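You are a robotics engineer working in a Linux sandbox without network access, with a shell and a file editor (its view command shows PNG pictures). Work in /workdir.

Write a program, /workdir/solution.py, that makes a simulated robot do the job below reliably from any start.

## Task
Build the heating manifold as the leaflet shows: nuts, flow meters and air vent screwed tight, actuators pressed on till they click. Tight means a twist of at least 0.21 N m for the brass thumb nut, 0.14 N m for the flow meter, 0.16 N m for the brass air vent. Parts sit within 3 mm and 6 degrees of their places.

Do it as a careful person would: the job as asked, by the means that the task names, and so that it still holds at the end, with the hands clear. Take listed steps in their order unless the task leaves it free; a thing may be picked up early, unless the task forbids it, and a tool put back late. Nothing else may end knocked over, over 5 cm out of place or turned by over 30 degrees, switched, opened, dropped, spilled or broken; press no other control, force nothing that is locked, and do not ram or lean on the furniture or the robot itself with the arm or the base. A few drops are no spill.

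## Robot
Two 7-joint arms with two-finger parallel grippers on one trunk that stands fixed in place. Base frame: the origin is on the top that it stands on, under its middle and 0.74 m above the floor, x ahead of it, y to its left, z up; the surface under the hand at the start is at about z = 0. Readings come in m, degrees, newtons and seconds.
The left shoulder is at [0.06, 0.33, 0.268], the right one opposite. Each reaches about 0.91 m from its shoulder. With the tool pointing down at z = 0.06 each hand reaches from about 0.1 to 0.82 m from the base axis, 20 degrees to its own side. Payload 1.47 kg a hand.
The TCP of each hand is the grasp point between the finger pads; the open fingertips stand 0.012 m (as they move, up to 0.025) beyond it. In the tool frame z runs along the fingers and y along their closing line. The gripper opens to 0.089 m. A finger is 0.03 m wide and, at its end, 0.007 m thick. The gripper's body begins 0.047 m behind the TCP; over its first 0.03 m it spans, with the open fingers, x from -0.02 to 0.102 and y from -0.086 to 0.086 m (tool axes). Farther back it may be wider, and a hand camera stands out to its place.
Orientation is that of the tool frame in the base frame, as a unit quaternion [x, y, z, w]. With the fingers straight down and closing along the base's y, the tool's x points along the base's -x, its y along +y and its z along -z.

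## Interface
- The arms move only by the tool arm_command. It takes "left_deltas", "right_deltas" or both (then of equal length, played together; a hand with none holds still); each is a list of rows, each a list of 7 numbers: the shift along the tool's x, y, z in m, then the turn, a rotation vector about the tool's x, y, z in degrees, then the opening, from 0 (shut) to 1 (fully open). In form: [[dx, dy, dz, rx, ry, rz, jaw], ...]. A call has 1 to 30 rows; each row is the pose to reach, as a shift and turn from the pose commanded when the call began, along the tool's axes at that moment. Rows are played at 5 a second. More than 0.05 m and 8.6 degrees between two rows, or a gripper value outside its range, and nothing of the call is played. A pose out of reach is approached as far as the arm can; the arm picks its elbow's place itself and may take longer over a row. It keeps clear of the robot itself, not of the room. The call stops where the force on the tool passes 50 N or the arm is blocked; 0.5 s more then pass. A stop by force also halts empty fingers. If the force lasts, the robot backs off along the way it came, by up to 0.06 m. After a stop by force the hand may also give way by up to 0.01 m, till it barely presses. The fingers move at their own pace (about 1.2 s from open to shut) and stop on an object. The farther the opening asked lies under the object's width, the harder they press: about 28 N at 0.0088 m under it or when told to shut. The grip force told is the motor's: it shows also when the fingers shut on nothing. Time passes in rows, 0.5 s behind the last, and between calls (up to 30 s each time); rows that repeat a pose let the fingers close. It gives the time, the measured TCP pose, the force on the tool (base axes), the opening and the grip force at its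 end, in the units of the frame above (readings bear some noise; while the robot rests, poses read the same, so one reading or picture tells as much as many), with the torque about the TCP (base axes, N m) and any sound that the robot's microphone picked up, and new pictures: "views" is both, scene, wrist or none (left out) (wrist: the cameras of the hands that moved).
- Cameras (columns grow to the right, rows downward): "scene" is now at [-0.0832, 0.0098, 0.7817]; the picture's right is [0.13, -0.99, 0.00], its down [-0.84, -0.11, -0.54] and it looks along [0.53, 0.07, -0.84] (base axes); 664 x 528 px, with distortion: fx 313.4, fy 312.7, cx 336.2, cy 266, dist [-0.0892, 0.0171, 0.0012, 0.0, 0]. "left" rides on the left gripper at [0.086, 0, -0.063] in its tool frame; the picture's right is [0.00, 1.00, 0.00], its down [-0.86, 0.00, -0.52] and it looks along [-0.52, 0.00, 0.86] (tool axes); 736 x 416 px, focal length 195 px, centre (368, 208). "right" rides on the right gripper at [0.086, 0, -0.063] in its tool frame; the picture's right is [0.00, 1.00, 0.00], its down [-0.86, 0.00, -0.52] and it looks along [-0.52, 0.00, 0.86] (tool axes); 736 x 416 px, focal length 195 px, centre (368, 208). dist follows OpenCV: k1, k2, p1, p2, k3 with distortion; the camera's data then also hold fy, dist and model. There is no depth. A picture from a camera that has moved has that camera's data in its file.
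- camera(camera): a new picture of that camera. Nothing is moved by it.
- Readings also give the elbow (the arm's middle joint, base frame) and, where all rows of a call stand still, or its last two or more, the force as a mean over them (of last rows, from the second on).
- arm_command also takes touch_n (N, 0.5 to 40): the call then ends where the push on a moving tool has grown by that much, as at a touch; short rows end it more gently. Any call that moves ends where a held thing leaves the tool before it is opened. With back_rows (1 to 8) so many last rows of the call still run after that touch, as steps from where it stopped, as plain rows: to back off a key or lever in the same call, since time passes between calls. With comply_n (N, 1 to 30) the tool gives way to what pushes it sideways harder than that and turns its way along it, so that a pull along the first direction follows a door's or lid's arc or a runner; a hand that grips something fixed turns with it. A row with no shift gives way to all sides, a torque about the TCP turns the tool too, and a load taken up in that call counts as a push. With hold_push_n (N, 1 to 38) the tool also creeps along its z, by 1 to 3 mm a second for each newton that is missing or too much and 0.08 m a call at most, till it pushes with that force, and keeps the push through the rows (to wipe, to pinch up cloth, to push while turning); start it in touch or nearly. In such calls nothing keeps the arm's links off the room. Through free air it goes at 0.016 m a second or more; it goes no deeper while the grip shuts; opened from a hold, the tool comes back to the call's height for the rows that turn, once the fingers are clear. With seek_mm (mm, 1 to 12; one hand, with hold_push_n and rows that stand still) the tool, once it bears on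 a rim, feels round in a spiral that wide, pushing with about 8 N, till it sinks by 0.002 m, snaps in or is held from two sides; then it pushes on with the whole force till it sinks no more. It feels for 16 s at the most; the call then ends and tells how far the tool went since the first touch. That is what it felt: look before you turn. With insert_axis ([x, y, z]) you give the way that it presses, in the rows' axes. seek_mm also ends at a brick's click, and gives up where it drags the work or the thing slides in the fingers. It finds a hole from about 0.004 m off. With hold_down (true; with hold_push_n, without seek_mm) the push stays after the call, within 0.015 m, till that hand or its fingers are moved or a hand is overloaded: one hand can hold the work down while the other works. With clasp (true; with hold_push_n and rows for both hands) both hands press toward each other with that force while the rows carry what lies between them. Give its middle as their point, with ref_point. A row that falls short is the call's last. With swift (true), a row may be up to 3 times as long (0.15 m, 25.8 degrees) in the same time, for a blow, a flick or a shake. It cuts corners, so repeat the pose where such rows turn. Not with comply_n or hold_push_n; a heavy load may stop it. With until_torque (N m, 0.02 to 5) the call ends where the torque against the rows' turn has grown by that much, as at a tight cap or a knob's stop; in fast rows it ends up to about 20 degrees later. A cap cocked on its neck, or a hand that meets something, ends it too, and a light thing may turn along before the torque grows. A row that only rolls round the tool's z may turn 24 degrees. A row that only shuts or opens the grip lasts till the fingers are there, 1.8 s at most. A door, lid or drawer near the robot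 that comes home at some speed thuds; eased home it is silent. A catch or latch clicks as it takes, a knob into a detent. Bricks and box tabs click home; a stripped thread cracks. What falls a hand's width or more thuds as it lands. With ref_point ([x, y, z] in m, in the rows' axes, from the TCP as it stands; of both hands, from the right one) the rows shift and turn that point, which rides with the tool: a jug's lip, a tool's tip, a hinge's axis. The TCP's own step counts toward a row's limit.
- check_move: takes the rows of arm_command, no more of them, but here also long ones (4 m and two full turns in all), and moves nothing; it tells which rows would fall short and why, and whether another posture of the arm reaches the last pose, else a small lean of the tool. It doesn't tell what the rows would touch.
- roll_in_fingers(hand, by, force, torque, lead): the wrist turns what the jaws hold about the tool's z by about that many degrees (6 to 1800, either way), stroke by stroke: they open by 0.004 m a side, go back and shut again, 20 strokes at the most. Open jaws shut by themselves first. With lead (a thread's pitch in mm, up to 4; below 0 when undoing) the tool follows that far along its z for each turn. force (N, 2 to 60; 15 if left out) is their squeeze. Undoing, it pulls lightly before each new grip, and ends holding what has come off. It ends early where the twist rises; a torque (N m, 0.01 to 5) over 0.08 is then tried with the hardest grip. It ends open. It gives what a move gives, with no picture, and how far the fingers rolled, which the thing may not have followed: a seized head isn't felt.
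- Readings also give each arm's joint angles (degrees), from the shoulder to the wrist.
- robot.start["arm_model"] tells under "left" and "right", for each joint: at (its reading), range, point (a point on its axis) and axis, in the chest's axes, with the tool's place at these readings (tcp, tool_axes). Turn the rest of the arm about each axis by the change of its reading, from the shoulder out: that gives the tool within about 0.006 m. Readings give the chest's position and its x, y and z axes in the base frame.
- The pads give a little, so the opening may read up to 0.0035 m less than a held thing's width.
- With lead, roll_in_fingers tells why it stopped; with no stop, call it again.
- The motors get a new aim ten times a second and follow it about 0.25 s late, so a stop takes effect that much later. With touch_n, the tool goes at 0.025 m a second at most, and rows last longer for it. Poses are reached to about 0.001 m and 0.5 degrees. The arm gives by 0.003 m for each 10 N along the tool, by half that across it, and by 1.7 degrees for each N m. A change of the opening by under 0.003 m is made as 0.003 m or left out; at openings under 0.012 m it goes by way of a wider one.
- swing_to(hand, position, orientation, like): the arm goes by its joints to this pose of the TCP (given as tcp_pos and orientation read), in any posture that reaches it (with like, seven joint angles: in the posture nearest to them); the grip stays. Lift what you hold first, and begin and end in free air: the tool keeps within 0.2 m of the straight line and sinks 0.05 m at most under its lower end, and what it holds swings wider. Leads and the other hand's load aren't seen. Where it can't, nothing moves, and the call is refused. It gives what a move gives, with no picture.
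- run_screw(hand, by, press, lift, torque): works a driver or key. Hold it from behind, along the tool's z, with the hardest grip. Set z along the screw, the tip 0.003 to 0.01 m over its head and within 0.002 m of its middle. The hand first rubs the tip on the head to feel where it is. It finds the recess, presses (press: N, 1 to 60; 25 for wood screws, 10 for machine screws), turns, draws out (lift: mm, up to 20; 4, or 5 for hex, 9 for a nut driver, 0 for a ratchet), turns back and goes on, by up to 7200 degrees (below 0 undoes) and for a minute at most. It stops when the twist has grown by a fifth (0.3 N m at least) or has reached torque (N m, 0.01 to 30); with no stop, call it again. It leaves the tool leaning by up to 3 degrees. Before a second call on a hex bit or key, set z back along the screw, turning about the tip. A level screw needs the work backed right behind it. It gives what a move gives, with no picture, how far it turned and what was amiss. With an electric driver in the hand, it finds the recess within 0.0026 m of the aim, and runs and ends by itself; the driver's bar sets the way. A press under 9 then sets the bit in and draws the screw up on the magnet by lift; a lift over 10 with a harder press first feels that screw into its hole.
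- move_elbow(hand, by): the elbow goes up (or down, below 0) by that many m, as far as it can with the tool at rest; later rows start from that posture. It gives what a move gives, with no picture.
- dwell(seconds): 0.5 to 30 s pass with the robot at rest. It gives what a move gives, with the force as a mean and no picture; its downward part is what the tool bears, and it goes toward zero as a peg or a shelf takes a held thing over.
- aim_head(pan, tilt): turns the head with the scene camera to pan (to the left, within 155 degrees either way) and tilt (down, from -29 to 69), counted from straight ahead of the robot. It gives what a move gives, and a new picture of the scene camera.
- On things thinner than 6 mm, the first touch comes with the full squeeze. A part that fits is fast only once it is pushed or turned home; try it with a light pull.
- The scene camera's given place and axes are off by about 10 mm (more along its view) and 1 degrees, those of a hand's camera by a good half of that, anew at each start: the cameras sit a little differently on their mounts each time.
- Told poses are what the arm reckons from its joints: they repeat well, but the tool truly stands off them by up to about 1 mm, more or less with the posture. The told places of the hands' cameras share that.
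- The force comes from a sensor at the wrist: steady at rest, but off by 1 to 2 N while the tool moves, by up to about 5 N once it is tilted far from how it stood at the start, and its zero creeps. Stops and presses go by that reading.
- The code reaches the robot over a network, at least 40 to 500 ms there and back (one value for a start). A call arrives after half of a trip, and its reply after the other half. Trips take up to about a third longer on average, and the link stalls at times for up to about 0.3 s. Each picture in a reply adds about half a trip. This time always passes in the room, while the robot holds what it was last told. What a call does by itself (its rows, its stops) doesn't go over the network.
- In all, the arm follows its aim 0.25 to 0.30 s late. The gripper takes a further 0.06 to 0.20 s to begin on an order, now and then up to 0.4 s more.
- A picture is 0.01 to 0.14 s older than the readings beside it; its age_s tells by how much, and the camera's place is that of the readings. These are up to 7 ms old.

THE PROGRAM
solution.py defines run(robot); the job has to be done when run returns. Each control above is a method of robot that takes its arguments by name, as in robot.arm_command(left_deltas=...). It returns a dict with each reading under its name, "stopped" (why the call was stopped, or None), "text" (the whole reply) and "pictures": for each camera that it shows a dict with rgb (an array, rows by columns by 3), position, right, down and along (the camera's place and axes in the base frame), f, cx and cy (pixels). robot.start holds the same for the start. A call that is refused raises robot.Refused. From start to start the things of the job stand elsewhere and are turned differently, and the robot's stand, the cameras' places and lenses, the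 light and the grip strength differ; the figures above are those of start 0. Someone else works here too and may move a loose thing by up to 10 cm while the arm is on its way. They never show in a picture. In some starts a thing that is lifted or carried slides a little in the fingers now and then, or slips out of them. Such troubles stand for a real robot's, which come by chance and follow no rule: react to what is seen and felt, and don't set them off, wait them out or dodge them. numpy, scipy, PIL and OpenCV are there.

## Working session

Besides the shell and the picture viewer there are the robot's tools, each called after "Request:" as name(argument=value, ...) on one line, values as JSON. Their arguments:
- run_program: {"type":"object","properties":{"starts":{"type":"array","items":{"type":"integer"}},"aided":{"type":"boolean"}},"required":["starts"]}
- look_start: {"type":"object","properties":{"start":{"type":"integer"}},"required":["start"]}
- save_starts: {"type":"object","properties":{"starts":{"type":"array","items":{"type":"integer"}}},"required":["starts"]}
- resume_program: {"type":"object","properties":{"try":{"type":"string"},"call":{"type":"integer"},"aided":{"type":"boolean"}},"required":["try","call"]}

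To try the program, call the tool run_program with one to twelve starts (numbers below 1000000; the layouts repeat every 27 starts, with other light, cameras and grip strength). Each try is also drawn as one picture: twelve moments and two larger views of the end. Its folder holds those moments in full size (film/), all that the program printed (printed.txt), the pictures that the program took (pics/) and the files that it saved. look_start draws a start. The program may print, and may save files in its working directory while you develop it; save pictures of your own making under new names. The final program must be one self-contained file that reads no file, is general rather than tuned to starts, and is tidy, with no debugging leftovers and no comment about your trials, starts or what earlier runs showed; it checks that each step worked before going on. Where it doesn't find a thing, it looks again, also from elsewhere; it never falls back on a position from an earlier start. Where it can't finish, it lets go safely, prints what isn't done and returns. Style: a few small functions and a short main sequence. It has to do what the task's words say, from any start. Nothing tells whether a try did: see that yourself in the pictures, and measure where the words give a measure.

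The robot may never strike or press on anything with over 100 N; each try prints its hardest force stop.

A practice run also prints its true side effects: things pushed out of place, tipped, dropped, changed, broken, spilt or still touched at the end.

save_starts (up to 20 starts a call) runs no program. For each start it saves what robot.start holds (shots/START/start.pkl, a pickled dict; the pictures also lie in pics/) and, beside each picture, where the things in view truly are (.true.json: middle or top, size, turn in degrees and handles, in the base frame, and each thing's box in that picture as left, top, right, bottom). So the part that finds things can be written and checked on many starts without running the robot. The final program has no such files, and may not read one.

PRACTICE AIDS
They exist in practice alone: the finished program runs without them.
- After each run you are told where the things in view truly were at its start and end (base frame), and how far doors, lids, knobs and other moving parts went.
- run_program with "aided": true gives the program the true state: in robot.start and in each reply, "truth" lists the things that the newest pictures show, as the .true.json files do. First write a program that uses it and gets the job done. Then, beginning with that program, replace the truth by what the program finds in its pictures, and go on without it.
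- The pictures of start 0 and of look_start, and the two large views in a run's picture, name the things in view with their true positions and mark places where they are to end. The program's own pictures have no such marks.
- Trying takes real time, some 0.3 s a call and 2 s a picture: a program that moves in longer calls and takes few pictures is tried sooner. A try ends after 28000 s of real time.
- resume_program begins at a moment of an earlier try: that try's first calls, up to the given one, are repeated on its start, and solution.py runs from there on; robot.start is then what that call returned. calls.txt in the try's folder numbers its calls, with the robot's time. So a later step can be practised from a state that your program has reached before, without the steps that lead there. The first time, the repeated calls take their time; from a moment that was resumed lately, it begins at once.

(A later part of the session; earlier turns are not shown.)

```bash
cd /workdir; cat dev/p6_job.py
```

```text
# ---------------------------------------------------------------- the job

def slide_on(cell, arm, seat):
    """Brings the held part over its seat and feels it down past the rim."""
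    bench, joint = cell.bench, JOINTS[seat.kind]
    turns = range(0, 360, 15) if seat.kind in ROUND else (0, 180) if seat.kind == "strap" else (0,)
    resting = bench.place_of(seat, joint.rest)
    turn = resting.inv() @ plan_approach(bench, arm, resting, arm.held.pose.inv(), arm.width, turns)
    height = lambda: (arm.pose.p - over(0).p)[2] / MM

    def over(above, offset=0 * X):
        """The tool's pose for the part at this height and offset (mm); a bar is swung round rather than shifted along itself."""
        aside = Pose(offset * Y * MM, spin(Z, np.degrees(offset[0] / STUD))) if seat.kind in BARS else Pose(offset * MM)
        return bench.place_of(seat, above) @ aside @ turn @ arm.held.pose.inv()

    def poke(offset, force):
        up = joint.rim + 6 if seat.kind in BARS else min(height() + 4, joint.rim + 6)
        lifted = arm.aim.shifted(Z * max(0, up - height()) * MM)
        arm.follow(arm.line(lifted) + arm.line(over(up, offset), start=lifted))
        arm.feel(over(joint.rest - 6, offset), force, 0.003)
        note("poke", offset[:2], height(), (arm.pose.p - over(0).p)[:2] / MM, arm.force)
        return height()

    for first, share in ((0, 0.8), (45, 0.7)):
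        arm.rise(max(0, joint.rim + 10 - height()) * MM * bool(first))
        cell.go(arm, over(joint.rim + 18))
        picture = arm.look()
        cell.check_hold(arm, picture)
        cell.track([picture], bench.place_of(seat).p, arm.held.at(picture.tool @ arm.held.pose))
        drop = joint.rim - joint.rest
        limit = poke(5 * unit(resting.R.T @ over(0).R[:, 1] * [1, 1, 0]), 3) - share * drop if drop < 9 else joint.rest + 6
        for offset in [0 * X] + [1.5 * spin(Z, first + heading) @ X for heading in (0, 180, 90, 270)]:
            if poke(offset, 8) < limit:
                return
    poke(0 * X, 4)
    arm.play([arm.aim] * 10, hold_push_n=8, seek_mm=5, insert_axis=(-arm.aim.R[2]).tolist())
    note("sought", height(), (arm.pose.p - over(0).p)[:2] / MM, tail(arm))
    if height() > limit:
        raise Trouble(f"the {seat.kind} did not slide onto its seat")


def tail(arm):
    return arm.reply["text"].split("head pan")[1][20:130]


def place(cell, seats):
    """Puts a part on one of the seats; returns that seat."""
    arm = cell.fetch(sorted({seat.kind for seat in seats}))
    checkpoint(cell, "h")
    seat = next(seat for seat in seats if seat.kind == arm.held.kind)
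    cell.rolled[seat] = 0.0
    cell.clicks.clear()
    slide_on(cell, arm, seat)
    cell.bench.mount(seat)
    arm.let_go(0.010)
    checkpoint(cell, "s")
    return seat


def inspect(cell, seat):
    """Makes sure that the part sits on its seat, else it counts as loose again; returns how far a bar lies along its slots."""
    bench, arm, part = cell.bench, cell.busy, cell.bench.mounted[seat]
    pictures = cell.look_at(arm, part, plan_overhead(arm, part.middle, range(0, 360, 180 if seat.kind in BARS else 15)))
    del bench.mounted[seat]
    cell.track(pictures, part.middle, part)
    record("confirm", part, arm)
    others = bench.others()
    bench.mount(seat)
    part = bench.mounted[seat]
    found = sighted(part, pictures, others)
    off, there = part.pose.step_to(found.pose), (np.ravel(likeness(found, pictures, others)) > (0.3, 0.26)).all()
    note("inspect", seen(found), off[:3] / MM, np.degrees(off[3:]), likeness(found, pictures, others))
    play = np.array([12 if seat.kind in BARS else 3, 3, 3]) * MM
    askew = (np.abs(off[:3]) > play).any() or np.linalg.norm(off[3:]) > np.radians(4)
    if not there or found.kind != seat.kind or askew and seat.kind not in ROUND:
        bench.unmount(seat, *[found] * int(there))
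        raise Trouble(f"the {seat.kind} does not sit on its seat")
    lengthwise = off[0] * (seat.kind in BARS)
    bench.mount(seat, lengthwise)
    return lengthwise


def reach_over(cell, arm, part, tool, width, spot=(0, 0, 0)):
    """Brings the hand over a spot on a mounted part, turned so that it has room; returns the tool's pose there."""
    turns = range(0, 360, 180 if part.kind in BARS else 15)
    goal = plan_approach(cell.bench, arm, part.pose @ Pose(spot), tool, width, turns, part) @ tool
    cell.go(arm, goal.back(0.05))
    return goal


def straddle(cell, arm, part):
    """Feels down on both sides of a mounted part with the fingers just open; returns the tool's pose there."""
    grasp = min(grasps(part.kind, Z, True), key=lambda grasp: grasp.cost)
    arm.opening = grasp.width + 0.012
    goal = reach_over(cell, arm, part, grasp.pose, grasp.width)
    if arm.feel(goal, 7) > 2.5 * MM:
        arm.failed.append(goal)
        arm.rise(0.05)
        raise Trouble(f"the fingers did not get round the {part.kind}")
    return goal


def slide_along(cell, arm, bar, by):
    """Grips a bar where it lies and slides it along its slots by so much."""
    straddle(cell, arm, bar)
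    arm.grip(arm.width - 0.023)
    along = bar.pose.R[:, 0]
    end = arm.pose.p @ along + by
    for _ in range(3):
        if abs(rest := end - arm.pose.p @ along) > 0.5 * MM:
            arm.feel(arm.aim.shifted(rest * along), 15, 0.002)
            note("slid", rest / MM, (end - arm.pose.p @ along) / MM, arm.force)
    arm.let_go(0.010)


def review(cell, seat):
    """Inspects a part, and slides a bar till it lies in the middle of its slots."""
    for tolerance in (1.3 * MM, 1.3 * MM, 1.8 * MM, 2.2 * MM):
        if abs(lengthwise := inspect(cell, seat)) < tolerance:
            return
        slide_along(cell, cell.busy, cell.bench.mounted[seat], -lengthwise)
    cell.bench.unmount(seat, cell.bench.mounted[seat].moved())
    raise Trouble(f"the {seat.kind} does not come to the middle of its slots")


def touch(cell, arm, part, spot, opening):
    """Feels down onto a spot on a mounted part with the fingertips; returns where the tool should have stopped."""
    arm.opening = opening
    goal = reach_over(cell, arm, part, Pose(Z * fingertip(opening), DOWN), opening, spot)
    arm.feel(goal.back(-0.008), 4, 0.003)
    return goal


def feel_lips(cell, arm, seat):
    """Makes sure that the strap lies flat and with its lips down; if it does not, it counts as loose again."""
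    strap = cell.bench.mounted[seat]

    def proud(x):
        goal = touch(cell, arm, strap, (x, 0, 0.010), 0.0)
        by = (arm.pose.p - goal.p)[2]
        note("lips", x / MM, by / MM)
        arm.rise(0.04)
        return by

    if (end := proud(0.063)) > 3 * MM:
        on_back = proud(0.040) < end - 2.5 * MM
        cell.bench.unmount(seat, strap.at(strap.pose @ (Pose(Z * 0.010, spin(X, 180)) if on_back else Pose(Z * 0.003))))
        raise Trouble("the strap lies on its back" if on_back else "the strap does not lie flat")


def tighten(cell, arm, seat):
    """Screws the part down till it holds well over the twist that counts as tight, twice in a row."""
    part, joint = cell.bench.mounted[seat], JOINTS[seat.kind]
    goal = straddle(cell, arm, part)
    travel, holds, rolled = 360 * joint.rest / joint.pitch, 0, 0.0
    while holds < 2 and rolled < 1.6 * travel:
        why = arm.call("roll_in_fingers", hand=arm.side, by=min(travel, 1800), force=20,
                       torque=1.5 * joint.tight, lead=joint.pitch)
        arm.aim, arm.opening = arm.pose, arm.width
        note("roll", arm.pose.p / MM, tail(arm))
        rolled += arm.reply["fingers rolled"]
        holds = holds + 1 if why and "torque" in why else 0
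        if why and not holds:
            break
    cell.rolled[seat] += rolled
    arm.let_go(0.004)
    if holds < 2 or cell.rolled[seat] < 0.5 * travel:
        arm.failed.append(goal)
        raise Trouble(f"the {seat.kind} did not get tight")


def click_on(cell, arm, seat):
    """Presses on the part's top with the shut fingers, harder and harder and giving way sideways, till it clicks."""
    part = cell.bench.mounted[seat]
    goal = touch(cell, arm, part, Z * part.shape.corners[:, 2].max(), 0.014)
    start, drift = arm.pose.p, 0.0
    for force in range(10, 39, 4):
        if not cell.clicks:
            arm.play([arm.aim.shifted(-drift)] * 6, hold_push_n=force)
            drift = (arm.pose.p - start - 0.15 * MM * arm.force) * [1, 1, 0]
            note("press", force, arm.pose.p / MM, arm.force, drift / MM, tail(arm))
    arm.rise(0.04)
    if not cell.clicks:
        arm.failed.append(goal)
        raise Trouble(f"the {seat.kind} did not click")


def secure(cell, seat):
    """Checks the part on its seat and makes it fast."""
    joint = JOINTS[seat.kind]
    review(cell, seat)
    if seat.kind == "strap":
        feel_lips(cell, cell.busy, seat)
    elif joint.rest:
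        (tighten if joint.pitch else click_on)(cell, cell.busy, seat)
        cell.bench.mounted[seat].pose = cell.bench.place_of(seat)
    cell.bench.fast.add(seat)


def try_seat(cell, seat):
    """Looks whether a lost part has fallen onto this seat; if so, it counts as mounted."""
    cell.bench.mount(seat)
    with contextlib.suppress(Trouble):
        inspect(cell, seat)


def regroup(cell, step, mishaps):
    """After a mishap, finds out where things are. A lost part of this step may lie in the way, so it is sought repeatedly."""
    bench, spot, shift = cell.bench, cell.busy.pose.p, 0.02 * (mishaps % 3 - 1)
    lost = lambda: [seat for seat in step if seat.kind in bench.missing() and seat not in bench.mounted]
    cell.recover(shift)
    for seat in step:
        if seat in lost() and np.linalg.norm((bench.place_of(seat).p - spot)[:2]) < 0.03:
            try_seat(cell, seat)
    if lost() or mishaps % 4 == 0:
        cell.survey(shift)
    if lost() and mishaps % 3:
        raise Trouble("a part is lost")


def carry_out(cell, step, mishaps):
    """Fills the seats of one step of the leaflet, and looks over the parts that merely lie in theirs."""
    bench = cell.bench
    if mishaps:
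        regroup(cell, step, mishaps)
    while seats := [seat for seat in step if seat not in bench.fast]:
        checkpoint(cell, -1)
        secure(cell, next((seat for seat in seats if seat in bench.mounted), None) or place(cell, seats))
    for seat in step:
        if not JOINTS[seat.kind].rest:
            review(cell, seat)


def persist(action, tries):
    """Calls the action, with the number of mishaps so far, till it works."""
    for mishaps in range(tries):
        try:
            return action(mishaps)
        except Trouble as trouble:
            note("TROUBLE", trouble)
            if mishaps == tries - 1:
                raise
            print(f"Trying again, as {trouble}.")


def run(robot):
    cell = Cell(robot)
    try:
        if not restore(cell):
            persist(lambda mishaps: cell.survey(0.0, cell.calibrate(0.015 * mishaps * (-1) ** mishaps)), 4)
        for step in remaining(LEAFLET):
            persist(functools.partial(carry_out, cell, step), 8 + 2 * len(step))
        print("The manifold is built.")
    except Trouble as trouble:
        print(f"Stopped: {trouble}.")
        print("Not done:", ", ".join(seat.kind for step in LEAFLET for seat in step
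                                     if not cell.bench or seat not in cell.bench.fast))
        with contextlib.suppress(Trouble):
            persist(lambda _: cell.empty_hands(), 3)
    for arm in cell.arms:
        with contextlib.suppress(Trouble):
            if arm.held:
                arm.feel(arm.aim.shifted(-Z * arm.aim.p[2]), 4)
                arm.let_go()
            persist(lambda _: cell.park(arm), 2)
```

```bash
cd /workdir; cat dev/p5_work.py
```

```text
# ---------------------------------------------------------------- looking and handling

def note(*words):
    pass


def eye_at(x, y, z, heading, lean):
    """The tool pose that puts the camera at this place."""
    R = pointing_down(heading, lean)
    return Pose(np.array([x, y, z]) - R @ CAMERA.p, R)


def views_around(arm, centre):
    """Tool poses from which the base, standing at the centre, is seen from four sides."""
    sides = (-0.12, 0, 0.3, 0, 0), (-0.02, 0.08, 0.21, -90, 12), (0.04, 0, 0.26, -180, 18), (-0.02, -0.08, 0.2, -270, 18)
    return [eye_at(centre[0] + x, centre[1] + arm.sign * y, z, heading * arm.sign, lean) for x, y, z, heading, lean in sides]


class Cell:
    """Both arms at the bench."""

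    def __init__(self, robot):
        self.clicks, self.rolled, self.astray = [], collections.Counter(), set()
        self.arms = [Arm(robot, side, self.clicks) for side in ("left", "right")]
        self.bench, self.busy = None, self.arms[0]

    def other(self, arm):
        return self.arms[arm is self.arms[0]]

    def go(self, arm, goal):
        """The nook between the robot's post and the other shoulder is entered and left from the front, without rising."""
        nooks = [pose for pose in (arm.aim, goal) if pose.p[0] < 0.16 and arm.sign * pose.p[1] < 0]
        for stop in [pose.shifted(X * (0.17 - pose.p[0])) for pose in nooks if len(nooks) == 1] + [goal]:
            arm.travel(stop, clear_height(self.bench, arm, stop) if self.bench else 0.3)

    def park(self, arm):
        if not arm.parked():
            self.go(arm, arm.home)

    def use(self, arm):
        self.park(self.other(arm))
        self.busy = arm
        return arm

    # ------------------------------------------------------------ looking

    def calibrate(self, shift):
        """Each hand camera looks at the base from four sides; returns these pictures."""
        taken, bases, centre = [], [], np.array([0.4, 0.02])
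        for arm in self.arms:
            pictures, arm.mount = [], Pose()
            for side in range(4):
                self.use(arm).travel(views_around(arm, centre + shift)[side], 0.0)
                pictures.append(arm.look())
                centre = rough_base(pictures[0]).pose.p[:2]
            arm.mount, base, miss = calibrate(pictures)
            note(arm.side, "base", base.p / MM, np.degrees(rotvec(base.R)[2]), "miss", miss, arm.mount.p / MM)
            if miss > 0.8:
                raise Trouble("the base was not seen clearly")
            for picture in pictures:
                picture.camera = picture.told @ arm.mount
            taken += pictures
            bases.append(base)
        self.bench = Bench(bases[0].nudged(bases[0].step_to(bases[1]) / 2))
        return taken

    def survey(self, shift, pictures=()):
        """Looks over the whole bench for the loose parts anew. A strap on its back is kept in mind, as only touch tells that."""
        pictures = list(pictures)
        for arm in (self.busy, self.other(self.busy)):
            for x, y, heading in ((0.17, 0.09, 0), (0.27, 0.27, -90), (0.17, 0.5, -45),
                                  (0.33, 0.44, -90), (0.5, 0.45, -90), (0.47, 0.25, -90)):
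                view = eye_at(x + shift, arm.sign * y + shift, 0.27, heading * arm.sign, 12)
                if arm.strain(view) is not None:
                    self.use(arm).travel(view, 0.22)
                    pictures.append(arm.look())
        self.bench.loose = [thing for thing in self.bench.loose if thing.kind == "strap" and thing.pose.axis[2] < -0.5]
        for picture in pictures:
            picture.explain(self.bench.assembly)
        self.search(pictures, self.bench.low, self.bench.high)
        self.bench.doubted = []
        note("found", *(seen(thing) for thing in self.bench.loose), self.bench.missing(self.arms))

    def search(self, pictures, low, high):
        """Looks in the pictures for the parts whose places are not known: on the bench and, after a drop, on the assembly."""
        bench, centre = self.bench, self.bench.base.pose.p[:2]
        low, high = np.maximum(low, bench.low), np.minimum(high, bench.high)
        near, far = np.maximum(low, centre - (0.11, 0.18)), np.minimum(high, centre + (0.11, 0.18))
        for bars, cell in ((True, 6 * MM), (False, 3 * MM)):
            while (high > low + 0.03).all() and (wanted := {kind: n for kind, n in bench.missing(self.arms).items()
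                                                            if (kind in BARS) == bars}):
                surveys = [Survey(pictures, bench.others(), low, high, bench.floors, cell)]
                if self.astray & set(wanted) and (far > near + 0.03).all():
                    surveys.append(AssemblySurvey(pictures, bench.fixed + bench.loose, near, far, cell))
                found = find(wanted, surveys, pictures, bench.others(), bench.ground, self.astray)
                bench.loose += found
                if not found:
                    break

    def look_around(self, arm, shift):
        """Pictures of the assembly from four sides."""
        arm.opening, pictures = FULL_OPEN, []
        for view in views_around(arm, self.bench.base.pose.p + shift):
            view = view.shifted(Z * max(0.02, lift_needed(self.bench, hand_for(view, FULL_OPEN, 0))))
            if arm.strain(view) is not None:
                self.go(arm, view)
                pictures.append(arm.look())
        return pictures

    def look_at(self, arm, thing, tool):
        """Two close pictures of a thing, on the way to this pose of the tool."""
        arm.opening, pictures = FULL_OPEN, []
        for view in plan_views(self.bench, arm, thing, tool):
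            self.go(arm, view)
            pictures.append(arm.look())
        return pictures

    def refresh(self, pictures, centre, reach):
        """Brings the loose parts around the centre up to date; someone may have moved them."""
        bench = self.bench
        for picture in pictures:
            picture.explain(bench.assembly)
        for old in sorted(bench.loose, key=lambda thing: thing.distance(centre)):
            others, distance = bench.others(old), old.distance(centre)
            clear = distance < 0.1 and all(picture.shows(old.corners, others).mean() > 0.7 for picture in pictures)
            if distance <= 0 or clear and (distance < 0.06 or merit(old, pictures, others) < 0):
                new = polished(old, pictures, others, bench.ground)
                bench.loose.remove(old)
                if merit(new, pictures, others) > 0:
                    bench.loose.append(new)
                else:
                    note("gone", seen(old), likeness(new, pictures, others))
        self.search(pictures, centre[:2] - reach, centre[:2] + reach)

    def track(self, pictures, near, *others):
        """Finds where the assembly stands now, as its plate is loose on the mat."""
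        bench = self.bench
        things = [bench.base, *([thing for thing in bench.mounted.values() if thing.distance(near) < 0.06]
                                or bench.mounted.values())]
        motion = displacement(things, pictures, [*others, *bench.others(*things)], Pose(near))
        for thing in bench.assembly:
            thing.pose = motion @ thing.pose
        note("track", (motion(near) - near)[:2] / MM, np.degrees(rotvec(motion.R)[2]), "base", bench.base.pose.p[:2] / MM,
             *(likeness(thing, pictures, bench.others(thing)) for thing in things[:3]))

    # ------------------------------------------------------------ handling

    def pick(self, kinds):
        """Takes the easiest loose part of these kinds, or a thing that is in its way; returns the arm that holds it."""
        bench = self.bench
        for turn in range(4):
            if not (wanted := bench.due(kinds)):
                break
            thing, plan = plan_next(bench, wanted, self.arms)
            if not plan:
                if thing := self.look_closer(wanted[turn % len(wanted)]):
                    self.push(thing)
                continue
            arm = self.use(plan[1])
            pictures = self.look_at(arm, thing, thing.pose @ plan[2].pose)
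            record("look", thing, arm)
            self.refresh(pictures, thing.middle, 0.15 + thing.shape.reach)
            for same in bench.loose:
                if same.kind == thing.kind and np.linalg.norm(same.middle - thing.middle) < 0.025:
                    if (now := plan_pick(bench, same, [arm])) and (turn or now[0] < plan[0] + 60):
                        self.take(same, *now)
                        return arm
        raise Trouble(f"no {' or '.join(kinds)} was found that can be taken")

    def look_closer(self, thing):
        """Has a close look at a thing that cannot be gripped; returns it as it is seen now, if that is still so."""
        arm = self.use(self.arms[int(thing.middle[1] < 0)])
        self.refresh(self.look_at(arm, thing, plan_overhead(arm, thing.middle + Z * 0.05)), thing.middle, 0.15)
        near = [same for same in self.bench.loose
                if same.kind == thing.kind and np.linalg.norm(same.middle - thing.middle) < 0.025]
        return next((same for same in near if not plan_pick(self.bench, same, self.arms)), None)

    def push(self, thing):
        """Pushes a thing towards the open. One that cannot be got at is doubted, and the part is sought elsewhere."""
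        if not (plan := plan_push(self.bench, thing, self.arms)):
            self.bench.loose.remove(thing)
            self.bench.doubted.append(thing)
            raise Trouble(f"the {thing.kind} cannot be got at")
        arm, begin, end = plan
        self.use(arm).opening = 0.0
        self.go(arm, begin.back(0.05))
        if arm.feel(begin, 5) < 3 * MM:
            arm.feel(end, 10)
        note("push", seen(thing), (arm.pose.p - begin.p) / MM)
        arm.failed.append(begin)
        arm.play(arm.line(arm.aim.back(0.04), 0.01))
        self.refresh(self.look_at(arm, thing, begin), thing.middle, 0.15)

    def take(self, thing, cost, arm, grasp, spare):
        tool = thing.pose @ grasp.pose
        note("take", seen(thing), arm.side, "tilt", round(angle(tool.axis, -Z)), "cost", round(cost), "fits", int(grasp.fits), "spare", spare / MM)
        arm.opening = min(grasp.width + spare, FULL_OPEN)
        self.go(arm, tool.back(0.055))
        self.bench.loose.remove(thing)
        unloaded = arm.force[2]
        self.close_on(arm, thing, grasp)
        arm.move(arm.aim.shifted(Z * 0.008), 0.004)
        if unloaded - arm.force[2] > (13 if thing.kind in BARS else 6):
            arm.failed.append(tool)
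            arm.feel(arm.aim.shifted(Z * -0.008), 20)
            arm.let_go()
            raise Trouble(f"the {thing.kind} is caught on something")
        arm.move(arm.aim.shifted(Z * 0.02).back(0.04), 0.02)
        self.check_hold(arm, arm.look())

    def close_on(self, arm, thing, grasp):
        tool = thing.pose @ grasp.pose
        short = arm.feel(tool, 7)
        if short < grasp.leeway + 2 * MM:
            arm.grip(grasp.width - 0.011)
            if abs(arm.width - grasp.width + 0.5 * MM) < (6 if not grasp.fits else 4.4 if thing.kind in BARS else 3) * MM:
                miss = tool.local(arm.pose.p) * [1, 0, 1]
                arm.held, arm.grasp, arm.held_width = thing.at((grasp.pose @ Pose(miss)).inv()), grasp, arm.width
                arm.hanging = arm.downward()
                return
        arm.failed.append(tool)
        note("short", short / MM, "width", arm.width / MM, grasp.width / MM)
        raise Trouble(f"the fingers did not close on the {thing.kind}")

    def check_hold(self, arm, picture):
        """Looks whether the part has swivelled in the fingers, or slid in one of the ways it has hung since the last look."""
        thing, ways = arm.held.at(picture.tool @ arm.held.pose), (arm.hanging, unit(arm.hanging + arm.downward()), arm.downward())
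        slips = [(way * by * MM, 0) for way in ways for by in range(19)]
        slips += [(Z * by * MM, way * turn) for by in (0, 3, 6, 9) for way in (-1, 1)
                  for turn in range(6, 46, 3) if thing.kind not in ROUND]
        scores = joint_likeness([thing], [picture], [], [picture.tool @ Pose(slide, spin(Y, turn)) @ picture.tool.inv()
                                                         for slide, turn in slips])
        scores -= [60 * np.linalg.norm(slide) * bool(turn) for slide, turn in slips]
        slide, turn = slips[scores.argmax()]
        slid = scores.max() > scores[[np.linalg.norm(slide) < 3.5 * MM and not turn for slide, turn in slips]].max() + 0.25
        record("hold", thing, arm)
        note("hold", seen(thing), likeness(thing, [picture]), arm.width / MM, *(["SLID", slide / MM, turn, scores.max() - scores[0]] * int(slid)))
        if slid:
            arm.held.pose = Pose(0.8 * slide, spin(Y, turn)) @ arm.held.pose
        if slid and turn:
            thing = fit(thing.at(picture.tool @ arm.held.pose), [picture], [],
                        (0.003, 0.0005, 0.003, 0.005, 0.05, 0.005), axes=picture.tool.R)
            arm.held.pose = picture.tool.inv() @ thing.pose
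        arm.hanging = arm.downward()

    def hand_over(self, giver):
        """Passes the part to the other hand, so that it is held in a way from which it can be mounted."""
        taker = self.other(giver)
        grasp, pose = plan_handover(self.bench, giver, taker)
        self.go(giver, pose @ giver.held.pose.inv())
        taker.opening = min(grasp.width + 0.016, FULL_OPEN)
        taker.travel((pose @ grasp.pose).back(0.07), taker.aim.p[2])
        taker.move((pose @ grasp.pose).back(0.04))
        pictures, hands = [giver.look(), taker.look()], [hand_for(arm.pose, arm.width, 0) for arm in self.arms]
        giver.take_stock()
        self.check_hold(giver, pictures[0])
        expected = giver.held.at(giver.pose @ giver.held.pose)
        record("pass", expected, giver)
        swing = min(0.06, 0.002 / expected.shape.reach)
        thing = settle(expected, pictures, hands, (0.002, 0.0005, 0.002, 0.005, swing, 0.005), giver.pose.R)
        thing = fit(thing, pictures, hands, (0.002, 0.001, 0.002, 0.005, swing, 0.005), (3, 2, 2), giver.pose.R)
        note("pass", seen(expected), "->", seen(thing), likeness(thing, pictures, hands))
        taker.move((thing.pose @ grasp.pose).back(0.04))
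        self.close_on(taker, thing, grasp)
        giver.let_go(0.016, 0.08)
        self.use(taker)
        self.check_hold(taker, taker.look())
        return taker

    def fetch(self, kinds):
        """Clears the site and gets a part of these kinds into a hand, ready to be mounted; returns that arm."""
        for _ in range(7):
            arm = next((arm for arm in self.arms if arm.held), None) or self.pick(kinds)
            checkpoint(self, "p")
            if arm.held.kind in kinds and not any(map(self.bench.in_the_way, self.bench.loose)):
                if arm.grasp.fits:
                    return arm
                if passable(arm.held.kind, arm.grasp):
                    return self.hand_over(arm)
            self.lay_down(arm)
        raise Trouble(f"no good hold was had on a {' or '.join(kinds)}")

    def lay_down(self, arm):
        thing = plan_laying_down(self.bench, self.use(arm))
        tool = thing.pose @ arm.held.pose.inv()
        self.go(arm, tool.shifted(Z * 0.025))
        arm.feel(tool.shifted(Z * -0.008), 4, 0.002)
        self.bench.loose.append(at_rest(thing, self.bench.ground))
        arm.let_go()
        note("laid down", seen(thing))

    def empty_hands(self):
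        """Brings the hands into the clear, and lays down what they hold."""
        for arm in self.arms:
            arm.take_stock()
        for arm in sorted(self.arms, key=lambda arm: bool(arm.held)):
            if arm.held and not self.other(arm).held:
                arm.rise(0.055)
                self.lay_down(arm)
            elif not arm.parked():
                arm.held = None
                arm.grip(arm.width + 0.012)
                arm.play(arm.line(arm.aim.back(0.04), 0.02))

    def recover(self, shift):
        """After a mishap: empties the hands, and looks for what has gone astray, where it happened and around the assembly."""
        bench, spot = self.bench, np.r_[self.busy.pose.p[:2], 0.02]
        self.empty_hands()
        if missing := bench.missing(self.arms):
            self.astray.update(missing)
            arm = self.use(self.busy)
            pictures = self.look_at(arm, Thing("nut", Pose(spot)), plan_overhead(arm, spot + Z * 0.05))
            if not bench.on_plate(spot, 0.05):
                self.refresh(pictures, spot, 0.2)
            if bench.missing(self.arms):
                around = self.look_around(arm, shift)
                self.track(around, bench.base.middle)
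                record("around", bench.base, arm)
                self.refresh(pictures + around, spot, 1.0)
                note("around", *(seen(thing) for thing in bench.loose if thing.kind in missing), bench.missing(self.arms))
```

```bash
cd /workdir; cat dev/p4_plan.py
```

```text
# ---------------------------------------------------------------- grasps

# Where round parts can be held: the height on their axis, their width there, how far the fingertips should pass that
# place and how far at least, the least and greatest slant of the tool (0 is from the part's top, 90 from its side), and
# how far that place may lie off the middle of the pads. A part is mounted from the first of its holds.
HOLDS = {
    "nut": [(9.7, 28, 5, -0.5, 0, 180, 10)],
    "collar": [(6.5, 30.6, 4.5, -2.5, 0, 180, 10)],
    "meter": [(21, 19, 4, 2, 0, 25, 0), (0, 25, 9, 4, 60, 120, 0), (7, 25, 9, 2, 25, 180, 10), (32, 19, 7, 3, 50, 110, 0),
              (49, 14, 6, 2, 50, 130, 10)],
    "vent": [(39, 30, 8, 4, 0, 25, 0), (12, 30, 12, 5, 60, 120, 0), (28, 30, 12, 3, 25, 180, 10), (44, 30, 12, 3, 50, 130, 0)],
    "actuator": [(38, 42, 9, 4, 0, 25, 0), (10, 42, 14, 5, 60, 120, 0), (22, 42, 14, 3, 25, 180, 10),
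                 (38, 42, 14, 3, 50, 130, 0)],
    "red thermometer": [(26, 36, 6, -1, 0, 180, 10), (6, 7, 7, 5, 150, 180, 0)],
}
HOLDS["blue thermometer"] = HOLDS["red thermometer"]
DOWN = pointing_down(0)


class Grasp:
    """The tool's pose in a part's frame. `fits` says that the part can be mounted from it, `cost` how awkward it is."""

    def __init__(self, point, R, width, bite, least, fits, cost):
        self.pose = Pose(np.array(point) * MM - R[:, 2] * (fingertip(width * MM) - bite * MM), R)
        self.width, self.leeway, self.fits, self.cost = width * MM, (bite - least) * MM, fits, cost
        self.sideways = R[2, 2] > -0.6

    def shallower(self, by):
        other = copy.copy(self)
        other.pose, other.leeway, other.cost = self.pose.back(by), self.leeway - by, self.cost + 4 * by / MM
        other.fits = self.fits and (other.leeway > 2 * MM or by < 0.5 * MM)
        return other


def grasps(kind, up, fitting=False):
    """The ways to hold a part, or only those that it can be mounted from; `up` is given in the part's frame."""
    found = round_grasps(kind, up, fitting) if kind in ROUND else beam_grasps(kind)
    return [grasp for grasp in found if grasp.fits or not fitting]


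def round_grasps(kind, up, fitting):
    lean, facing = round(angle(up, Z)), np.degrees(np.arctan2(up[1], up[0]))
    slants = {0, 12, 24} if fitting else {0, 180} | {lean + more for more in (-42, -33, -24, -12, 0, 12, 24, 33, 42)}
    length = SHAPES[kind].corners[:, 2].max() / MM
    flat = length < 35
    steepest = 54 if "thermometer" in kind else 25 if fitting or lean < 8 or not flat else -1
    for rank, (height, width, bite, least, low, high, off) in enumerate(HOLDS[kind]):
        for slant, roll, flip in itertools.product(slants, range(0, 360, 15), (0, 180)):
            R = spin(Z, facing + roll) @ spin(Y, slant) @ DOWN @ spin(Z, flip)
            if low <= slant <= high and not (flip and slant in (0, 180)) and (R[:, 2] @ up < -0.69 or fitting):
                for aside in {0, -off, off}:
                    fits = slant <= steepest and not rank and not aside
                    cost = 1.3 * slant if fits else 25 * rank + flip / 9 + abs(aside) + 0.3 * abs(slant - 90 * (not flat))
                    cost += 1.2 * max(0, slant - 48) * (kind in RINGS)
                    yield Grasp(Z * height + R[:, 0] * aside, R, width, bite, least, fits, cost)
    for roll, flip in itertools.product(range(0, 360, 10), (0, 180)) if not flat else ():
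        yield Grasp(Z * length / 2, spin(Z, facing + roll) @ spin(X, 90) @ spin(Z, flip), length, 9, 2, False, 90)


def beam_grasps(kind):
    if kind == "strap":
        holds = [(x, 5, roll, 0, 20, 5.5, -1) for x in range(-60, 61, 15) for roll in (0, 180)]
        holds += [(x, 5, roll, 0, 10, 7, 3) for x in (-30, 30) for roll in (-90, 90)]
    else:
        holds = [(x, 0, roll, 0, 32, 10, -4) for x in range(-45, 46, 15) for roll in (0, 180)]
        holds += [(0, 25, 0, turn, 16 if kind == "red bar" else 25, 4.5, 1.5) for turn in (0, 90)]
        holds += [(x, -3.5, roll, 0, 69, 13, 5) for x in (0, -12, 12, -25, 25) for roll in (-90, 90)]
    for (x, z, roll, turn, width, bite, least), slant, flip in itertools.product(holds, (0, -15, 15, -28, 28, -40, 40), (0, 180)):
        R = spin(X, roll) @ spin(Z, turn) @ spin(Y, slant) @ DOWN @ spin(Z, flip)
        fits = roll == 0 and abs(slant) < 30 and abs(x) < 50
        yield Grasp([x, 0, z], R, width, bite, least, fits, 0.7 * abs(x) + abs(slant) + 120 * (z > 20))


def hand_for(tool, width, spare):
    return Thing("hand", tool, hand_shape(round(width, 3), round(min(width + spare, FULL_OPEN), 3)))


def gap_between(mover, points):
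    """How near the points come to the moving thing, up to 20 mm."""
    points = points[np.linalg.norm(points - mover.middle, axis=1) < mover.shape.reach + 20 * MM]
    return mover.distance(points).min(initial=20 * MM)


class Bench:
    """What is known of the bench: the fixed things, the base, and the parts, loose or mounted (by their seats)."""

    def __init__(self, base):
        self.origin, self.base, self.robot = base, Thing("base", base), Thing("robot", Pose())
        self.loose, self.doubted, self.mounted, self.fast = [], [], {}, set()
        self.fixed = [self.robot, Thing("fixtures", base), Thing("leaflet", base @ Pose([0.127, 0, -0.006], spin(Y, 30)))]
        self.low, self.high = np.array([0.0, base.p[1] - 0.59]), base.p[:2] + [0.27, 0.59]

    def on_plate(self, points, margin=0.0):
        return (np.abs(self.base.pose.local(points)[..., :2]) < np.array([0.085, 0.15]) + margin).all(-1)

    def ground(self, points, margin=0.0):
        x, y, _ = np.moveaxis(self.origin.local(points), -1, 0)
        on_mat = (x > -0.2 - margin) & (np.abs(y) < 0.43 + margin)
        return np.select([self.on_plate(points, margin), on_mat, np.abs(y) < 0.573 + margin], [PLATE_TOP, MAT_TOP, 0.0], -MM)

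    def floors(self, grid):
        ground = self.ground(grid)
        return [(z, ground == z) for z in np.unique(ground) if z >= 0]

    def in_the_way(self, thing):
        """Whether a loose thing lies on the plate, or where the ends of the bars stand out over it."""
        x, y, _ = np.abs(self.base.pose.local(thing.corners)).T
        return self.on_plate(thing.middle) or ((x < 0.072) & (y < 0.166)).any()

    def due(self, kinds):
        """The loose things that may be taken next for a part of these kinds; what lies in the way comes first."""
        blocking = list(filter(self.in_the_way, self.loose))
        foreign = [thing for thing in blocking if thing.kind not in kinds]
        return foreign or blocking or [thing for thing in self.loose if thing.kind in kinds]

    def mount(self, seat, lengthwise=0.0):
        """Notes that a part is on this seat: at its final place if it is fast, else where it rests."""
        place = self.place_of(seat, JOINTS[seat.kind].rest * (seat not in self.fast))
        self.mounted[seat] = Thing(seat.kind, place @ Pose(X * lengthwise))
        self.mounted[seat].mounted = True

    def unmount(self, seat, *loose):
        del self.mounted[seat]
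        self.fast.discard(seat)
        self.loose += loose

    @property
    def assembly(self):
        return [self.base, *self.mounted.values()]

    def place_of(self, seat, above=0.0):
        """The pose of a part on this seat, or so many mm above it."""
        support = next(thing for thing in self.assembly if thing.kind == seat.support)
        return support.pose @ Pose(np.array([seat.x, seat.y, seat.z + above]) * MM, spin(Z, seat.turn))

    def others(self, *but):
        return [thing for thing in self.fixed + self.assembly + self.loose + self.doubted if thing not in but]

    def obstacles(self, near, reach, *but):
        points = np.vstack([thing.corners for thing in self.others(*but)])
        return points[np.linalg.norm((points - near)[:, :2], axis=1) < reach]

    def headroom(self, thing):
        corners = thing.corners
        return (corners[:, 2] - self.ground(corners, 3 * MM)).min()

    def missing(self, arms=()):
        known = self.loose + self.assembly + [arm.held for arm in arms if arm.held]
        counts = {kind: count - sum(thing.kind == kind for thing in known) for kind, count in PARTS.items()}
        return {kind: count for kind, count in counts.items() if count > 0}


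def cheapest(options, *surcharges):
    """Yields the (cost, ...) options, cheapest first. Each surcharge is worked out only when needed; None rules an option out."""
    queue = [(option[0], k, 0) for k, option in enumerate(options)]
    heapq.heapify(queue)
    while queue:
        cost, k, stage = heapq.heappop(queue)
        if stage == len(surcharges):
            yield (cost, *options[k][1:])
        elif (extra := surcharges[stage](*options[k][1:])) is not None:
            heapq.heappush(queue, (cost + extra, k, stage + 1))


def crowding(gap):
    """The cost of passing this near to something; None where it would be pushed hard."""
    return None if gap < -1.5 * MM else 2.2 * max(0.0, 6 - gap / MM) ** 2


def plan_pick(bench, thing, arms, *but):
    """The best (cost, arm, grasp, spare opening) to take a loose thing with, or None."""
    points, options = bench.obstacles(thing.middle, 0.25, thing, *but), []
    for full, spare in itertools.product(grasps(thing.kind, thing.pose.R[2]), (0.016, 0.009)):
        tool = thing.pose @ full.pose
        tilt, half = angle(tool.axis, -Z), full.width / 2
        if tilt < (60 if thing.kind in BARS else 46):
            tips = tool([[x * MM, y, fingertip(full.width)] for x in range(-15, 16, 5)
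                         for y in np.outer((-1, 1), (half, half + spare / 2 + 7 * MM)).flat])
            grasp = full.shallower(max(0.0, (bench.ground(tips, 3 * MM) + 1.8 * MM - tips[:, 2]).max() / -tool.axis[2]))
            tool = thing.pose @ grasp.pose
            for arm in arms if grasp.leeway >= 0 and clear_of_robot(tool) else ():
                if arm.kinematics.within_reach(tool):
                    options.append((grasp.cost + tilt + arm.effort(tool) + 70 * (not grasp.fits) + 12 * (spare < 0.01),
                                    arm, grasp, spare))

    def awkwardness(arm, grasp, spare):
        hand = hand_for(thing.pose @ grasp.pose, grasp.width, spare)
        return crowding(gap_between(hand, points)) if bench.headroom(hand) > MM else None

    def detour(arm, grasp, _):
        if (strain := arm.strain(thing.pose @ grasp.pose, 0.07)) is not None:
            return strain + 60 * (grasp.sideways and not grasp.fits and not passable(thing.kind, grasp))

    return next(cheapest(options, awkwardness, detour), None)


def plan_next(bench, wanted, arms):
    """Which loose thing to take, and its plan: the easiest of the wanted ones, or a neighbour that hems one of them in."""
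    options = [(plan[0], thing, plan) for thing in wanted if (plan := plan_pick(bench, thing, arms))]
    if all(cost > 240 for cost, _, _ in options):
        for thing, other in itertools.product(wanted, bench.loose):
            if other not in wanted and thing.distance(other.corners).min() < 0.03:
                if (freed := plan_pick(bench, thing, arms, other)) and (plan := plan_pick(bench, other, arms)):
                    options.append((freed[0] + 0.3 * plan[0] + 70, other, plan))
    return min(options, key=lambda option: option[0], default=(0, None, None))[1:]


def plan_push(bench, thing, arms):
    """For a thing that cannot be gripped where it lies: the arm, and where its shut fingers begin and end a push; or None."""
    points, options = bench.obstacles(thing.middle, 0.3), []
    inward = (bench.origin([-0.15, 0, 0]) - thing.middle) * [1, 1, 0]
    for veer, heading, lean, arm in itertools.product(range(-80, 81, 20), range(0, 360, 30), (0, -20, 20, -35), arms):
        way, R = unit(spin(Z, veer) @ inward), pointing_down(heading, lean)
        behind = next(by for by in np.arange(0.02, 0.3, 0.002) if thing.distance(thing.middle - by * way) > 0.022)
        begin = Pose(thing.middle - behind * way - fingertip(0) * R[:, 2], R)
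        if clear_of_robot(begin) and arm.kinematics.within_reach(begin):
            options.append((abs(veer) + abs(lean) + 30 * abs(R[:, 0] @ way) + arm.effort(begin), arm, begin, 0.06 * way))

    def low(begin, stroke):
        room = min(bench.headroom(hand_for(pose, 0, 0)) for pose in (begin, begin.shifted(stroke)))
        return begin.shifted(Z * (2.5 * MM - room))

    room = lambda arm, begin, stroke: crowding(gap_between(hand_for(low(begin, stroke), 0, 0), points))
    for _, arm, begin, stroke in cheapest(options, room, lambda arm, begin, stroke: arm.strain(low(begin, stroke), 0.06),
                                          lambda arm, begin, stroke: arm.strain(low(begin, stroke).shifted(stroke), 0.04)):
        return arm, low(begin, stroke), low(begin, stroke).shifted(stroke)
    return None


def plan_approach(bench, arm, place, tool, width, turns, *but):
    """Of the given turns of a part at this place, the pose that suits the hand best; `tool` is in the part's frame."""
    points, options = bench.obstacles(place.p, 0.25, *but), []
    for turn in turns:
        goal = place @ Pose(R=spin(Z, turn))
        options.append((arm.effort(goal @ tool), goal))

    def awkwardness(goal):
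        hand = hand_for(goal @ tool, width, 0.010)
        return crowding(gap_between(hand, points)) if bench.headroom(hand) > MM else None

    for _, goal in cheapest(options, awkwardness, lambda goal: arm.strain(goal @ tool, 0.06)):
        return goal
    raise Trouble(f"there is no room for the {arm.side} hand")


def plan_laying_down(bench, arm):
    """A pose for the held part on the mat, in the open and near the middle. A ring is set down so that it falls flat."""
    points, ring, options = bench.obstacles(bench.origin.p, 1), arm.held.kind in RINGS, []
    spots = bench.origin([[x, y, 0.03] for x in np.arange(-0.165, 0.07, 0.02) for y in np.arange(-0.4, 0.41, 0.02)])
    taken = cKDTree(points[:, :2])
    for heading, lean in itertools.product(range(0, 360, 45 if ring else 15), range(-44, 45, 11) if ring else [0]):
        thing = arm.held.at(Pose(R=pointing_down(heading, lean)) @ arm.held.pose)
        footprint = (thing.corners - thing.middle)[::len(thing.corners) // 40, :2]
        room = taken.query(spots[:, None, :2] + footprint)[0].min(1)
        costs = 1500 * np.maximum(0, 0.06 - room) + 40 * np.abs(spots[:, 1]) + 1000 * bench.on_plate(spots)
        for k in np.argsort(costs)[:12]:
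            laid = (lowered if ring else at_rest)(thing.moved(shift=spots[k] - thing.middle), bench.ground)
            slant = 3 * max(15, angle(laid.pose.axis, Z)) * ring + abs(lean)
            options.append((costs[k] + slant + arm.effort(laid.pose @ arm.held.pose.inv()), laid))

    def awkwardness(thing):
        hand = hand_for(thing.pose @ arm.held.pose.inv(), arm.width, 0.012)
        cost = crowding(min(gap_between(hand, points), gap_between(thing, points) - 4 * MM))
        return (500 if cost is None else cost) + 1000 * bench.in_the_way(thing) + 1000 * (bench.headroom(hand) < -2 * MM)

    for _, thing in cheapest(options, awkwardness, lambda thing: arm.strain(thing.pose @ arm.held.pose.inv(), 0.06)):
        return thing
    raise Trouble(f"there is no room to lay the {arm.held.kind} down")


def taking_grasps(kind, giving, width):
    """The grasps, best first, from which a part can be mounted and that leave room for the hand that gives it."""
    points = hand_for(giving, width, 0.012).corners
    options = [(grasp.cost + 20 * abs(grasp.pose.R[:, 1] @ giving.R[:, 1]), grasp) for grasp in grasps(kind, -giving.axis, True)]
    options = sorted(options, key=lambda option: option[0])[:120]
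    room = lambda grasp: crowding(gap_between(hand_for(grasp.pose, grasp.width, 0.014), points) + 1.5 * MM)
    return (grasp for cost, grasp in cheapest(options, room) if cost < 90)


def passable(kind, grasp):
    return grasp.sideways and kind not in RINGS and next(taking_grasps(kind, grasp.pose, grasp.width), None) is not None


def plan_handover(bench, giver, taker):
    """The taker's grasp, and the part's pose in the air where both hands can meet."""
    part, giving, options = giver.held, hand_for(giver.held.pose.inv(), giver.width, 0.012), []
    for rank, grasp in enumerate(itertools.islice(taking_grasps(part.kind, giving.pose, giver.width), 6)):
        between = unit(grasp.pose.axis - giving.pose.axis)
        below = grasp.pose.axis + giving.pose.axis
        below = unit(below if np.linalg.norm(below) > 0.3 else np.cross(between, giving.pose.R[:, 1]))
        axes = np.array([np.cross(between, below), between, below])
        movers = [part.at(Pose()), giving, hand_for(grasp.pose, grasp.width, 0.014)]
        for roll, x in itertools.product((0, -15, 15, -30, 30, 180), (0.27, 0.33, 0.40)):
            R = spin(Y, roll) @ np.diag([-giver.sign, giver.sign, -1.0]) @ axes
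            options.append((4 * rank + abs(roll) / 4 + 60 * x, grasp,
                            Pose([x, 0, 0.12] - R @ (grasp.pose.p + giving.pose.p) / 2, R), movers))

    def raised(pose, movers):
        return pose.shifted(Z * max(lift_needed(bench, mover.at(pose @ mover.pose)) for mover in movers))

    def strain(grasp, pose, movers):
        pose = raised(pose, movers)
        costs = giver.strain(pose @ giving.pose, 0.08), taker.strain(pose @ grasp.pose, 0.07)
        return None if None in costs else sum(costs)

    for _, grasp, pose, movers in cheapest(options, strain):
        return grasp, raised(pose, movers)
    raise Trouble(f"the {part.kind} cannot be passed to the other hand")


def lift_needed(bench, mover, *but):
    """How far the thing has to rise to stand well clear over everything beneath it."""
    corners = mover.corners
    points = bench.obstacles(mover.middle, mover.shape.reach + 0.02, bench.robot, *but)
    cells = lambda p: (np.floor(p[:, :2] / 0.015) @ [1000, 1]).astype(int) + 100000
    tops = np.full(200000, PLATE_TOP)
    for offset in (dx + dy for dx in (-1000, 0, 1000) for dy in (-1, 0, 1)):
        np.maximum.at(tops, cells(points) + offset, points[:, 2])
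    return max(0.0, (tops[cells(corners)] + 0.02 - corners[:, 2]).max())


def clear_height(bench, arm, goal):
    """How high the TCP has to pass for the hand and its load to stay over everything on the way to the goal."""
    if np.linalg.norm((goal.p - arm.aim.p)[:2]) < 0.02 and np.linalg.norm(rotvec(arm.aim.R.T @ goal.R)) < 0.3:
        return 0.0
    sweep = np.vstack([arm.bulk() @ pose.R.T for pose in (arm.aim, goal)])
    low = sweep[sweep[:, 2] < sweep[:, 2].min() + 0.08]
    way = cKDTree([pose.p[:2] for pose in arm.through(*arm.route(goal))])
    points = bench.obstacles(goal.p, 2, bench.robot)
    beneath = way.query(points[:, :2])[0] < np.linalg.norm(low[:, :2], axis=1).max() + 0.02
    return points[beneath, 2].max(initial=PLATE_TOP) + 0.025 - low[:, 2].min()


def plan_overhead(arm, point, headings=range(0, 360, 15)):
    """A pose in which the hand points down at the point, turned as little as may be."""
    poses = [(lean, Pose(point, pointing_down(heading, lean))) for heading in headings for lean in (0, -25, 25)]
    for _, pose in cheapest([(arm.effort(pose) + abs(lean), pose) for lean, pose in poses],
                            lambda pose: arm.strain(pose.back(0.1))):
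        return pose.back(0.03)
    return arm.aim


def plan_views(bench, arm, thing, tool):
    """Two tool poses to look at the thing from: one to a side of the way to the grasp (a beam is seen abreast), one on it."""
    upright, along = turn_onto(tool.axis, -Z) @ tool.R, thing.pose.R[:, 0]
    beam = thing.kind in BARS or stranded(thing) and not thing.mounted
    abreast = [pointing_down(np.degrees(np.arctan2(along[1], along[0])) + turn) for turn in (-90, 90) if beam]
    abreast.sort(key=lambda R: arm.effort(Pose(tool.p, R)) + (arm.strain(Pose(tool.p, R).back(0.1)) or 0))

    def first_reached(offsets, *preferred):
        for R, (x, y) in itertools.product((*preferred, upright, tool.R), offsets):
            view = Pose(thing.middle + R @ [x, y, -0.1], R)
            view = view.shifted(Z * lift_needed(bench, hand_for(view, FULL_OPEN, 0)))
            if arm.strain(view) is not None:
                return [view]
        return []

    aside = first_reached([(-0.1, 0), (-0.05, 0.08), (-0.05, -0.08), (0.05, 0), (0, 0.05), (0, -0.05)], *abreast)
    return aside + (first_reached([(0, 0)]) or [tool.back(0.07)])
```

```bash
cd /workdir; ls runs/033_start396/pics | head -30; ls runs/033_start396/pics | wc -l; cat dev/harness.py; cat tmp/mk.py; cat tmp/clean.py
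```

```text
000_left.json
000_left.png
000_right.json
000_right.png
000_scene.json
000_scene.png
007_left.json
007_left.png
011_left.json
011_left.png
014_left.json
014_left.png
017_left.json
017_left.png
023_right.json
023_right.png
027_right.json
027_right.png
030_right.json
030_right.png
033_right.json
033_right.png
037_right.json
037_right.png
042_right.json
042_right.png
045_right.json
045_right.png
048_right.json
048_right.png
808
"""development wrapper: runs the built source with call logging and notes"""
import sys,time,traceback,pickle,numpy as np
sys.path.insert(0,'/workdir/dev')
from rec import Rec
import build
NAMES={'red bar':'red flow bar','blue bar':'blue return bar','strap':'clamp strap','collar':'red lock collar','nut':'brass thumb nut','meter':'flow meter','vent':'brass air vent','actuator':'white actuator'}
def launch(robot,entry='run',extra='',resume=None):
    src=build.source()+extra;open('src.py','w').write(src)
    g={'__name__':'sol'};exec(compile(src,'src.py','exec'),g)
    robot=Rec(robot);f=open('notes.txt','w');rf=open('records.pkl','wb')
    def fmt(w):
        if isinstance(w,(np.ndarray,tuple)):
            try: a=np.ravel(w).astype(float);return str(np.round(a,2 if np.abs(a).max()<2 else 1).tolist()).replace(' ','')
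            except Exception: pass
        return '%.3g'%w if isinstance(w,float) else str(w).replace('\n',' | ')
    def note(*words): f.write('[%d %.0fs] '%(robot.n,robot.time)+' '.join(map(fmt,words))+'\n');f.flush()
    def seen(t):
        tilt=g['angle'](t.pose.axis,g['Z']);out='%s(%d,%d,%d|%d)'%(t.kind,*np.round(t.middle*1000),round(tilt))
        ts=[u for u in robot.truth if u['name']==NAMES.get(t.kind,t.kind) and np.linalg.norm(u['centre']-t.middle)<0.03]
        if ts:
            u=min(ts,key=lambda u:np.linalg.norm(u['centre']-t.middle));mid=(t.corners.min(0)+t.corners.max(0))/2 if False else t.middle
            out+='{%.1f,%.1f,%.1f|%d}'%(*((u['centre']-mid)*1000),round(u['tilt']-tilt))
        return out
    P=lambda q:(q.p,q.R);T=lambda ts:[(t.kind,*P(t.pose)) for t in ts]
    def snapshot(cell):
        b=cell.bench
        return dict(n=robot.n,model=robot.start['arm_model'],chest=robot.start['chest position'],origin=P(b.origin),base=P(b.base.pose),loose=T(b.loose),
            mounted={tuple(s):T([t])[0] for s,t in b.mounted.items()},busy=cell.arms.index(cell.busy),dropped=set(cell.astray),done=[tuple(s) for s in b.fast],rolled={tuple(s):r for s,r in cell.rolled.items()},
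            arms=[dict(mount=P(a.mount),opening=a.opening,width=a.width,held=a.held and (a.held.kind,*P(a.held.pose),a.held_width,dict(vars(a.grasp),pose=P(a.grasp.pose)))) for a in cell.arms])
    cur=[0];DONE=[[]];CELL=[None]
    def record(label,thing,arm):
        pickle.dump(dict(snapshot(CELL[0]),label=label,thing=T([thing])[0],side=arm.side,index=robot.index),rf);rf.flush()
    def checkpoint(cell,k):
        if isinstance(k,int): note('=== step',len(cell.bench.fast))
        pickle.dump(snapshot(cell),open('state_%d.pkl'%robot.n,'wb'))
    st=pickle.load(open('/workdir/runs/%s/state_%s.pkl'%resume,'rb')) if resume else None
    if st: robot.start=dict(robot.start,arm_model=st['model']);robot.start['chest position']=st['chest'];robot.n=st['n']
    def remaining(steps): return [s for s in steps if not set(s)<=CELL[0].bench.fast]
    def restore(cell):
        CELL[0]=cell
        if not st: return False
        load(g,cell,st)
        return True
    g.update(remaining=remaining,checkpoint=checkpoint,restore=restore,note=note,seen=seen,record=record,ROBOT=robot)
    try: g[entry](robot)
    except Exception:
        note('EXC',traceback.format_exc());print(traceback.format_exc()[-200:])
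    note('end real %.0f cpu %.0f'%(time.time()-robot.t0,time.process_time()))
def load(g,cell,st):
    Pose,Thing=g['Pose'],g['Thing'];b=cell.bench=g['Bench'](Pose(*st['origin']));b.base.pose=Pose(*st['base'])
    b.loose=[Thing(k,Pose(p,R)) for k,p,R in st['loose']];b.mounted={g['Seat'](*s):Thing(k,Pose(p,R)) for s,(k,p,R) in st['mounted'].items()}
    for a,d in zip(cell.arms,st['arms']):
        a.mount=Pose(*d['mount']);a.opening=d['opening'];h=d['held'];a.held,a.held_width,a.grasp=(Thing(h[0],Pose(h[1],h[2])),h[3],g['Grasp'].__new__(g['Grasp'])) if h else (None,0,None)
        if h: vars(a.grasp).update(h[4],pose=Pose(*h[4]['pose']))
    if cell.arms: cell.busy=cell.arms[st['busy']]
    cell.astray=st['dropped'] if isinstance(st['dropped'],set) else set(g['PARTS']) if st['dropped'] else set();b.fast={g['Seat'](*s) for s in st['done']};cell.rolled=g['collections'].Counter({g['Seat'](*s):r for s,r in st.get('rolled',{}).items()})
    for t in b.mounted.values(): t.mounted=True
"""mk.py [run step] [entry extra-file]: writes the dev wrapper solution.py"""
import sys
a=sys.argv[1:]
res=',resume=(%r,%r)'%(a[0],a[1]) if a and a[0]!='-' else ''
ex=',%r,open(%r).read()'%(a[2],'/workdir/'+a[3]) if len(a)>2 else ''
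open('/workdir/solution.py','w').write("import sys;sys.path.insert(0,'/workdir/dev')\nimport harness\ndef run(robot): harness.launch(robot%s%s)\n"%(ex,res))
"""writes the self-contained solution.py: the built source without the development hooks"""
import sys,ast,re;sys.path.insert(0,'/workdir/dev')
import build
src=build.source();lines=src.split('\n');drop=set()
for node in ast.walk(ast.parse(src)):
    hook=isinstance(node,ast.Expr) and isinstance(node.value,ast.Call) and getattr(node.value.func,'id','') in('note','record','checkpoint')
    if hook: drop|=set(range(node.lineno-1,node.end_lineno))
    if isinstance(node,ast.FunctionDef) and node.name in('note','tail'): drop|=set(range(node.lineno-1,node.end_lineno+2))
s='\n'.join(l for k,l in enumerate(lines) if k not in drop)
def sub(a,b):
    global s
    assert s.count(a)==1,(a,s.count(a));s=s.replace(a,b)
s=re.sub(r'( +)else:\n(?!\1 )','',s)
sub('        if not restore(cell):\n    ','')
sub('remaining(LEAFLET)','LEAFLET')
compile(s,'solution.py','exec')
for w in('note(','seen(','record(','checkpoint','restore','remaining','tail('): assert w not in s,w
open(sys.argv[1] if sys.argv[1:] else '/workdir/solution.py','w').write(s);print(len(s.split('\n')),'lines')
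import builtins,symtable
g={};exec(compile(s,'s','exec'),g)
def walk(t):
    for x in t.get_symbols():
        if t.get_name()!='top' and x.is_global() and x.is_referenced() and x.get_name() not in g and not hasattr(builtins,x.get_name()): print('UNDEFINED',x.get_name(),t.get_name())
    for c in t.get_children(): walk(c)
walk(symtable.symtable(s,'s','exec'))
```

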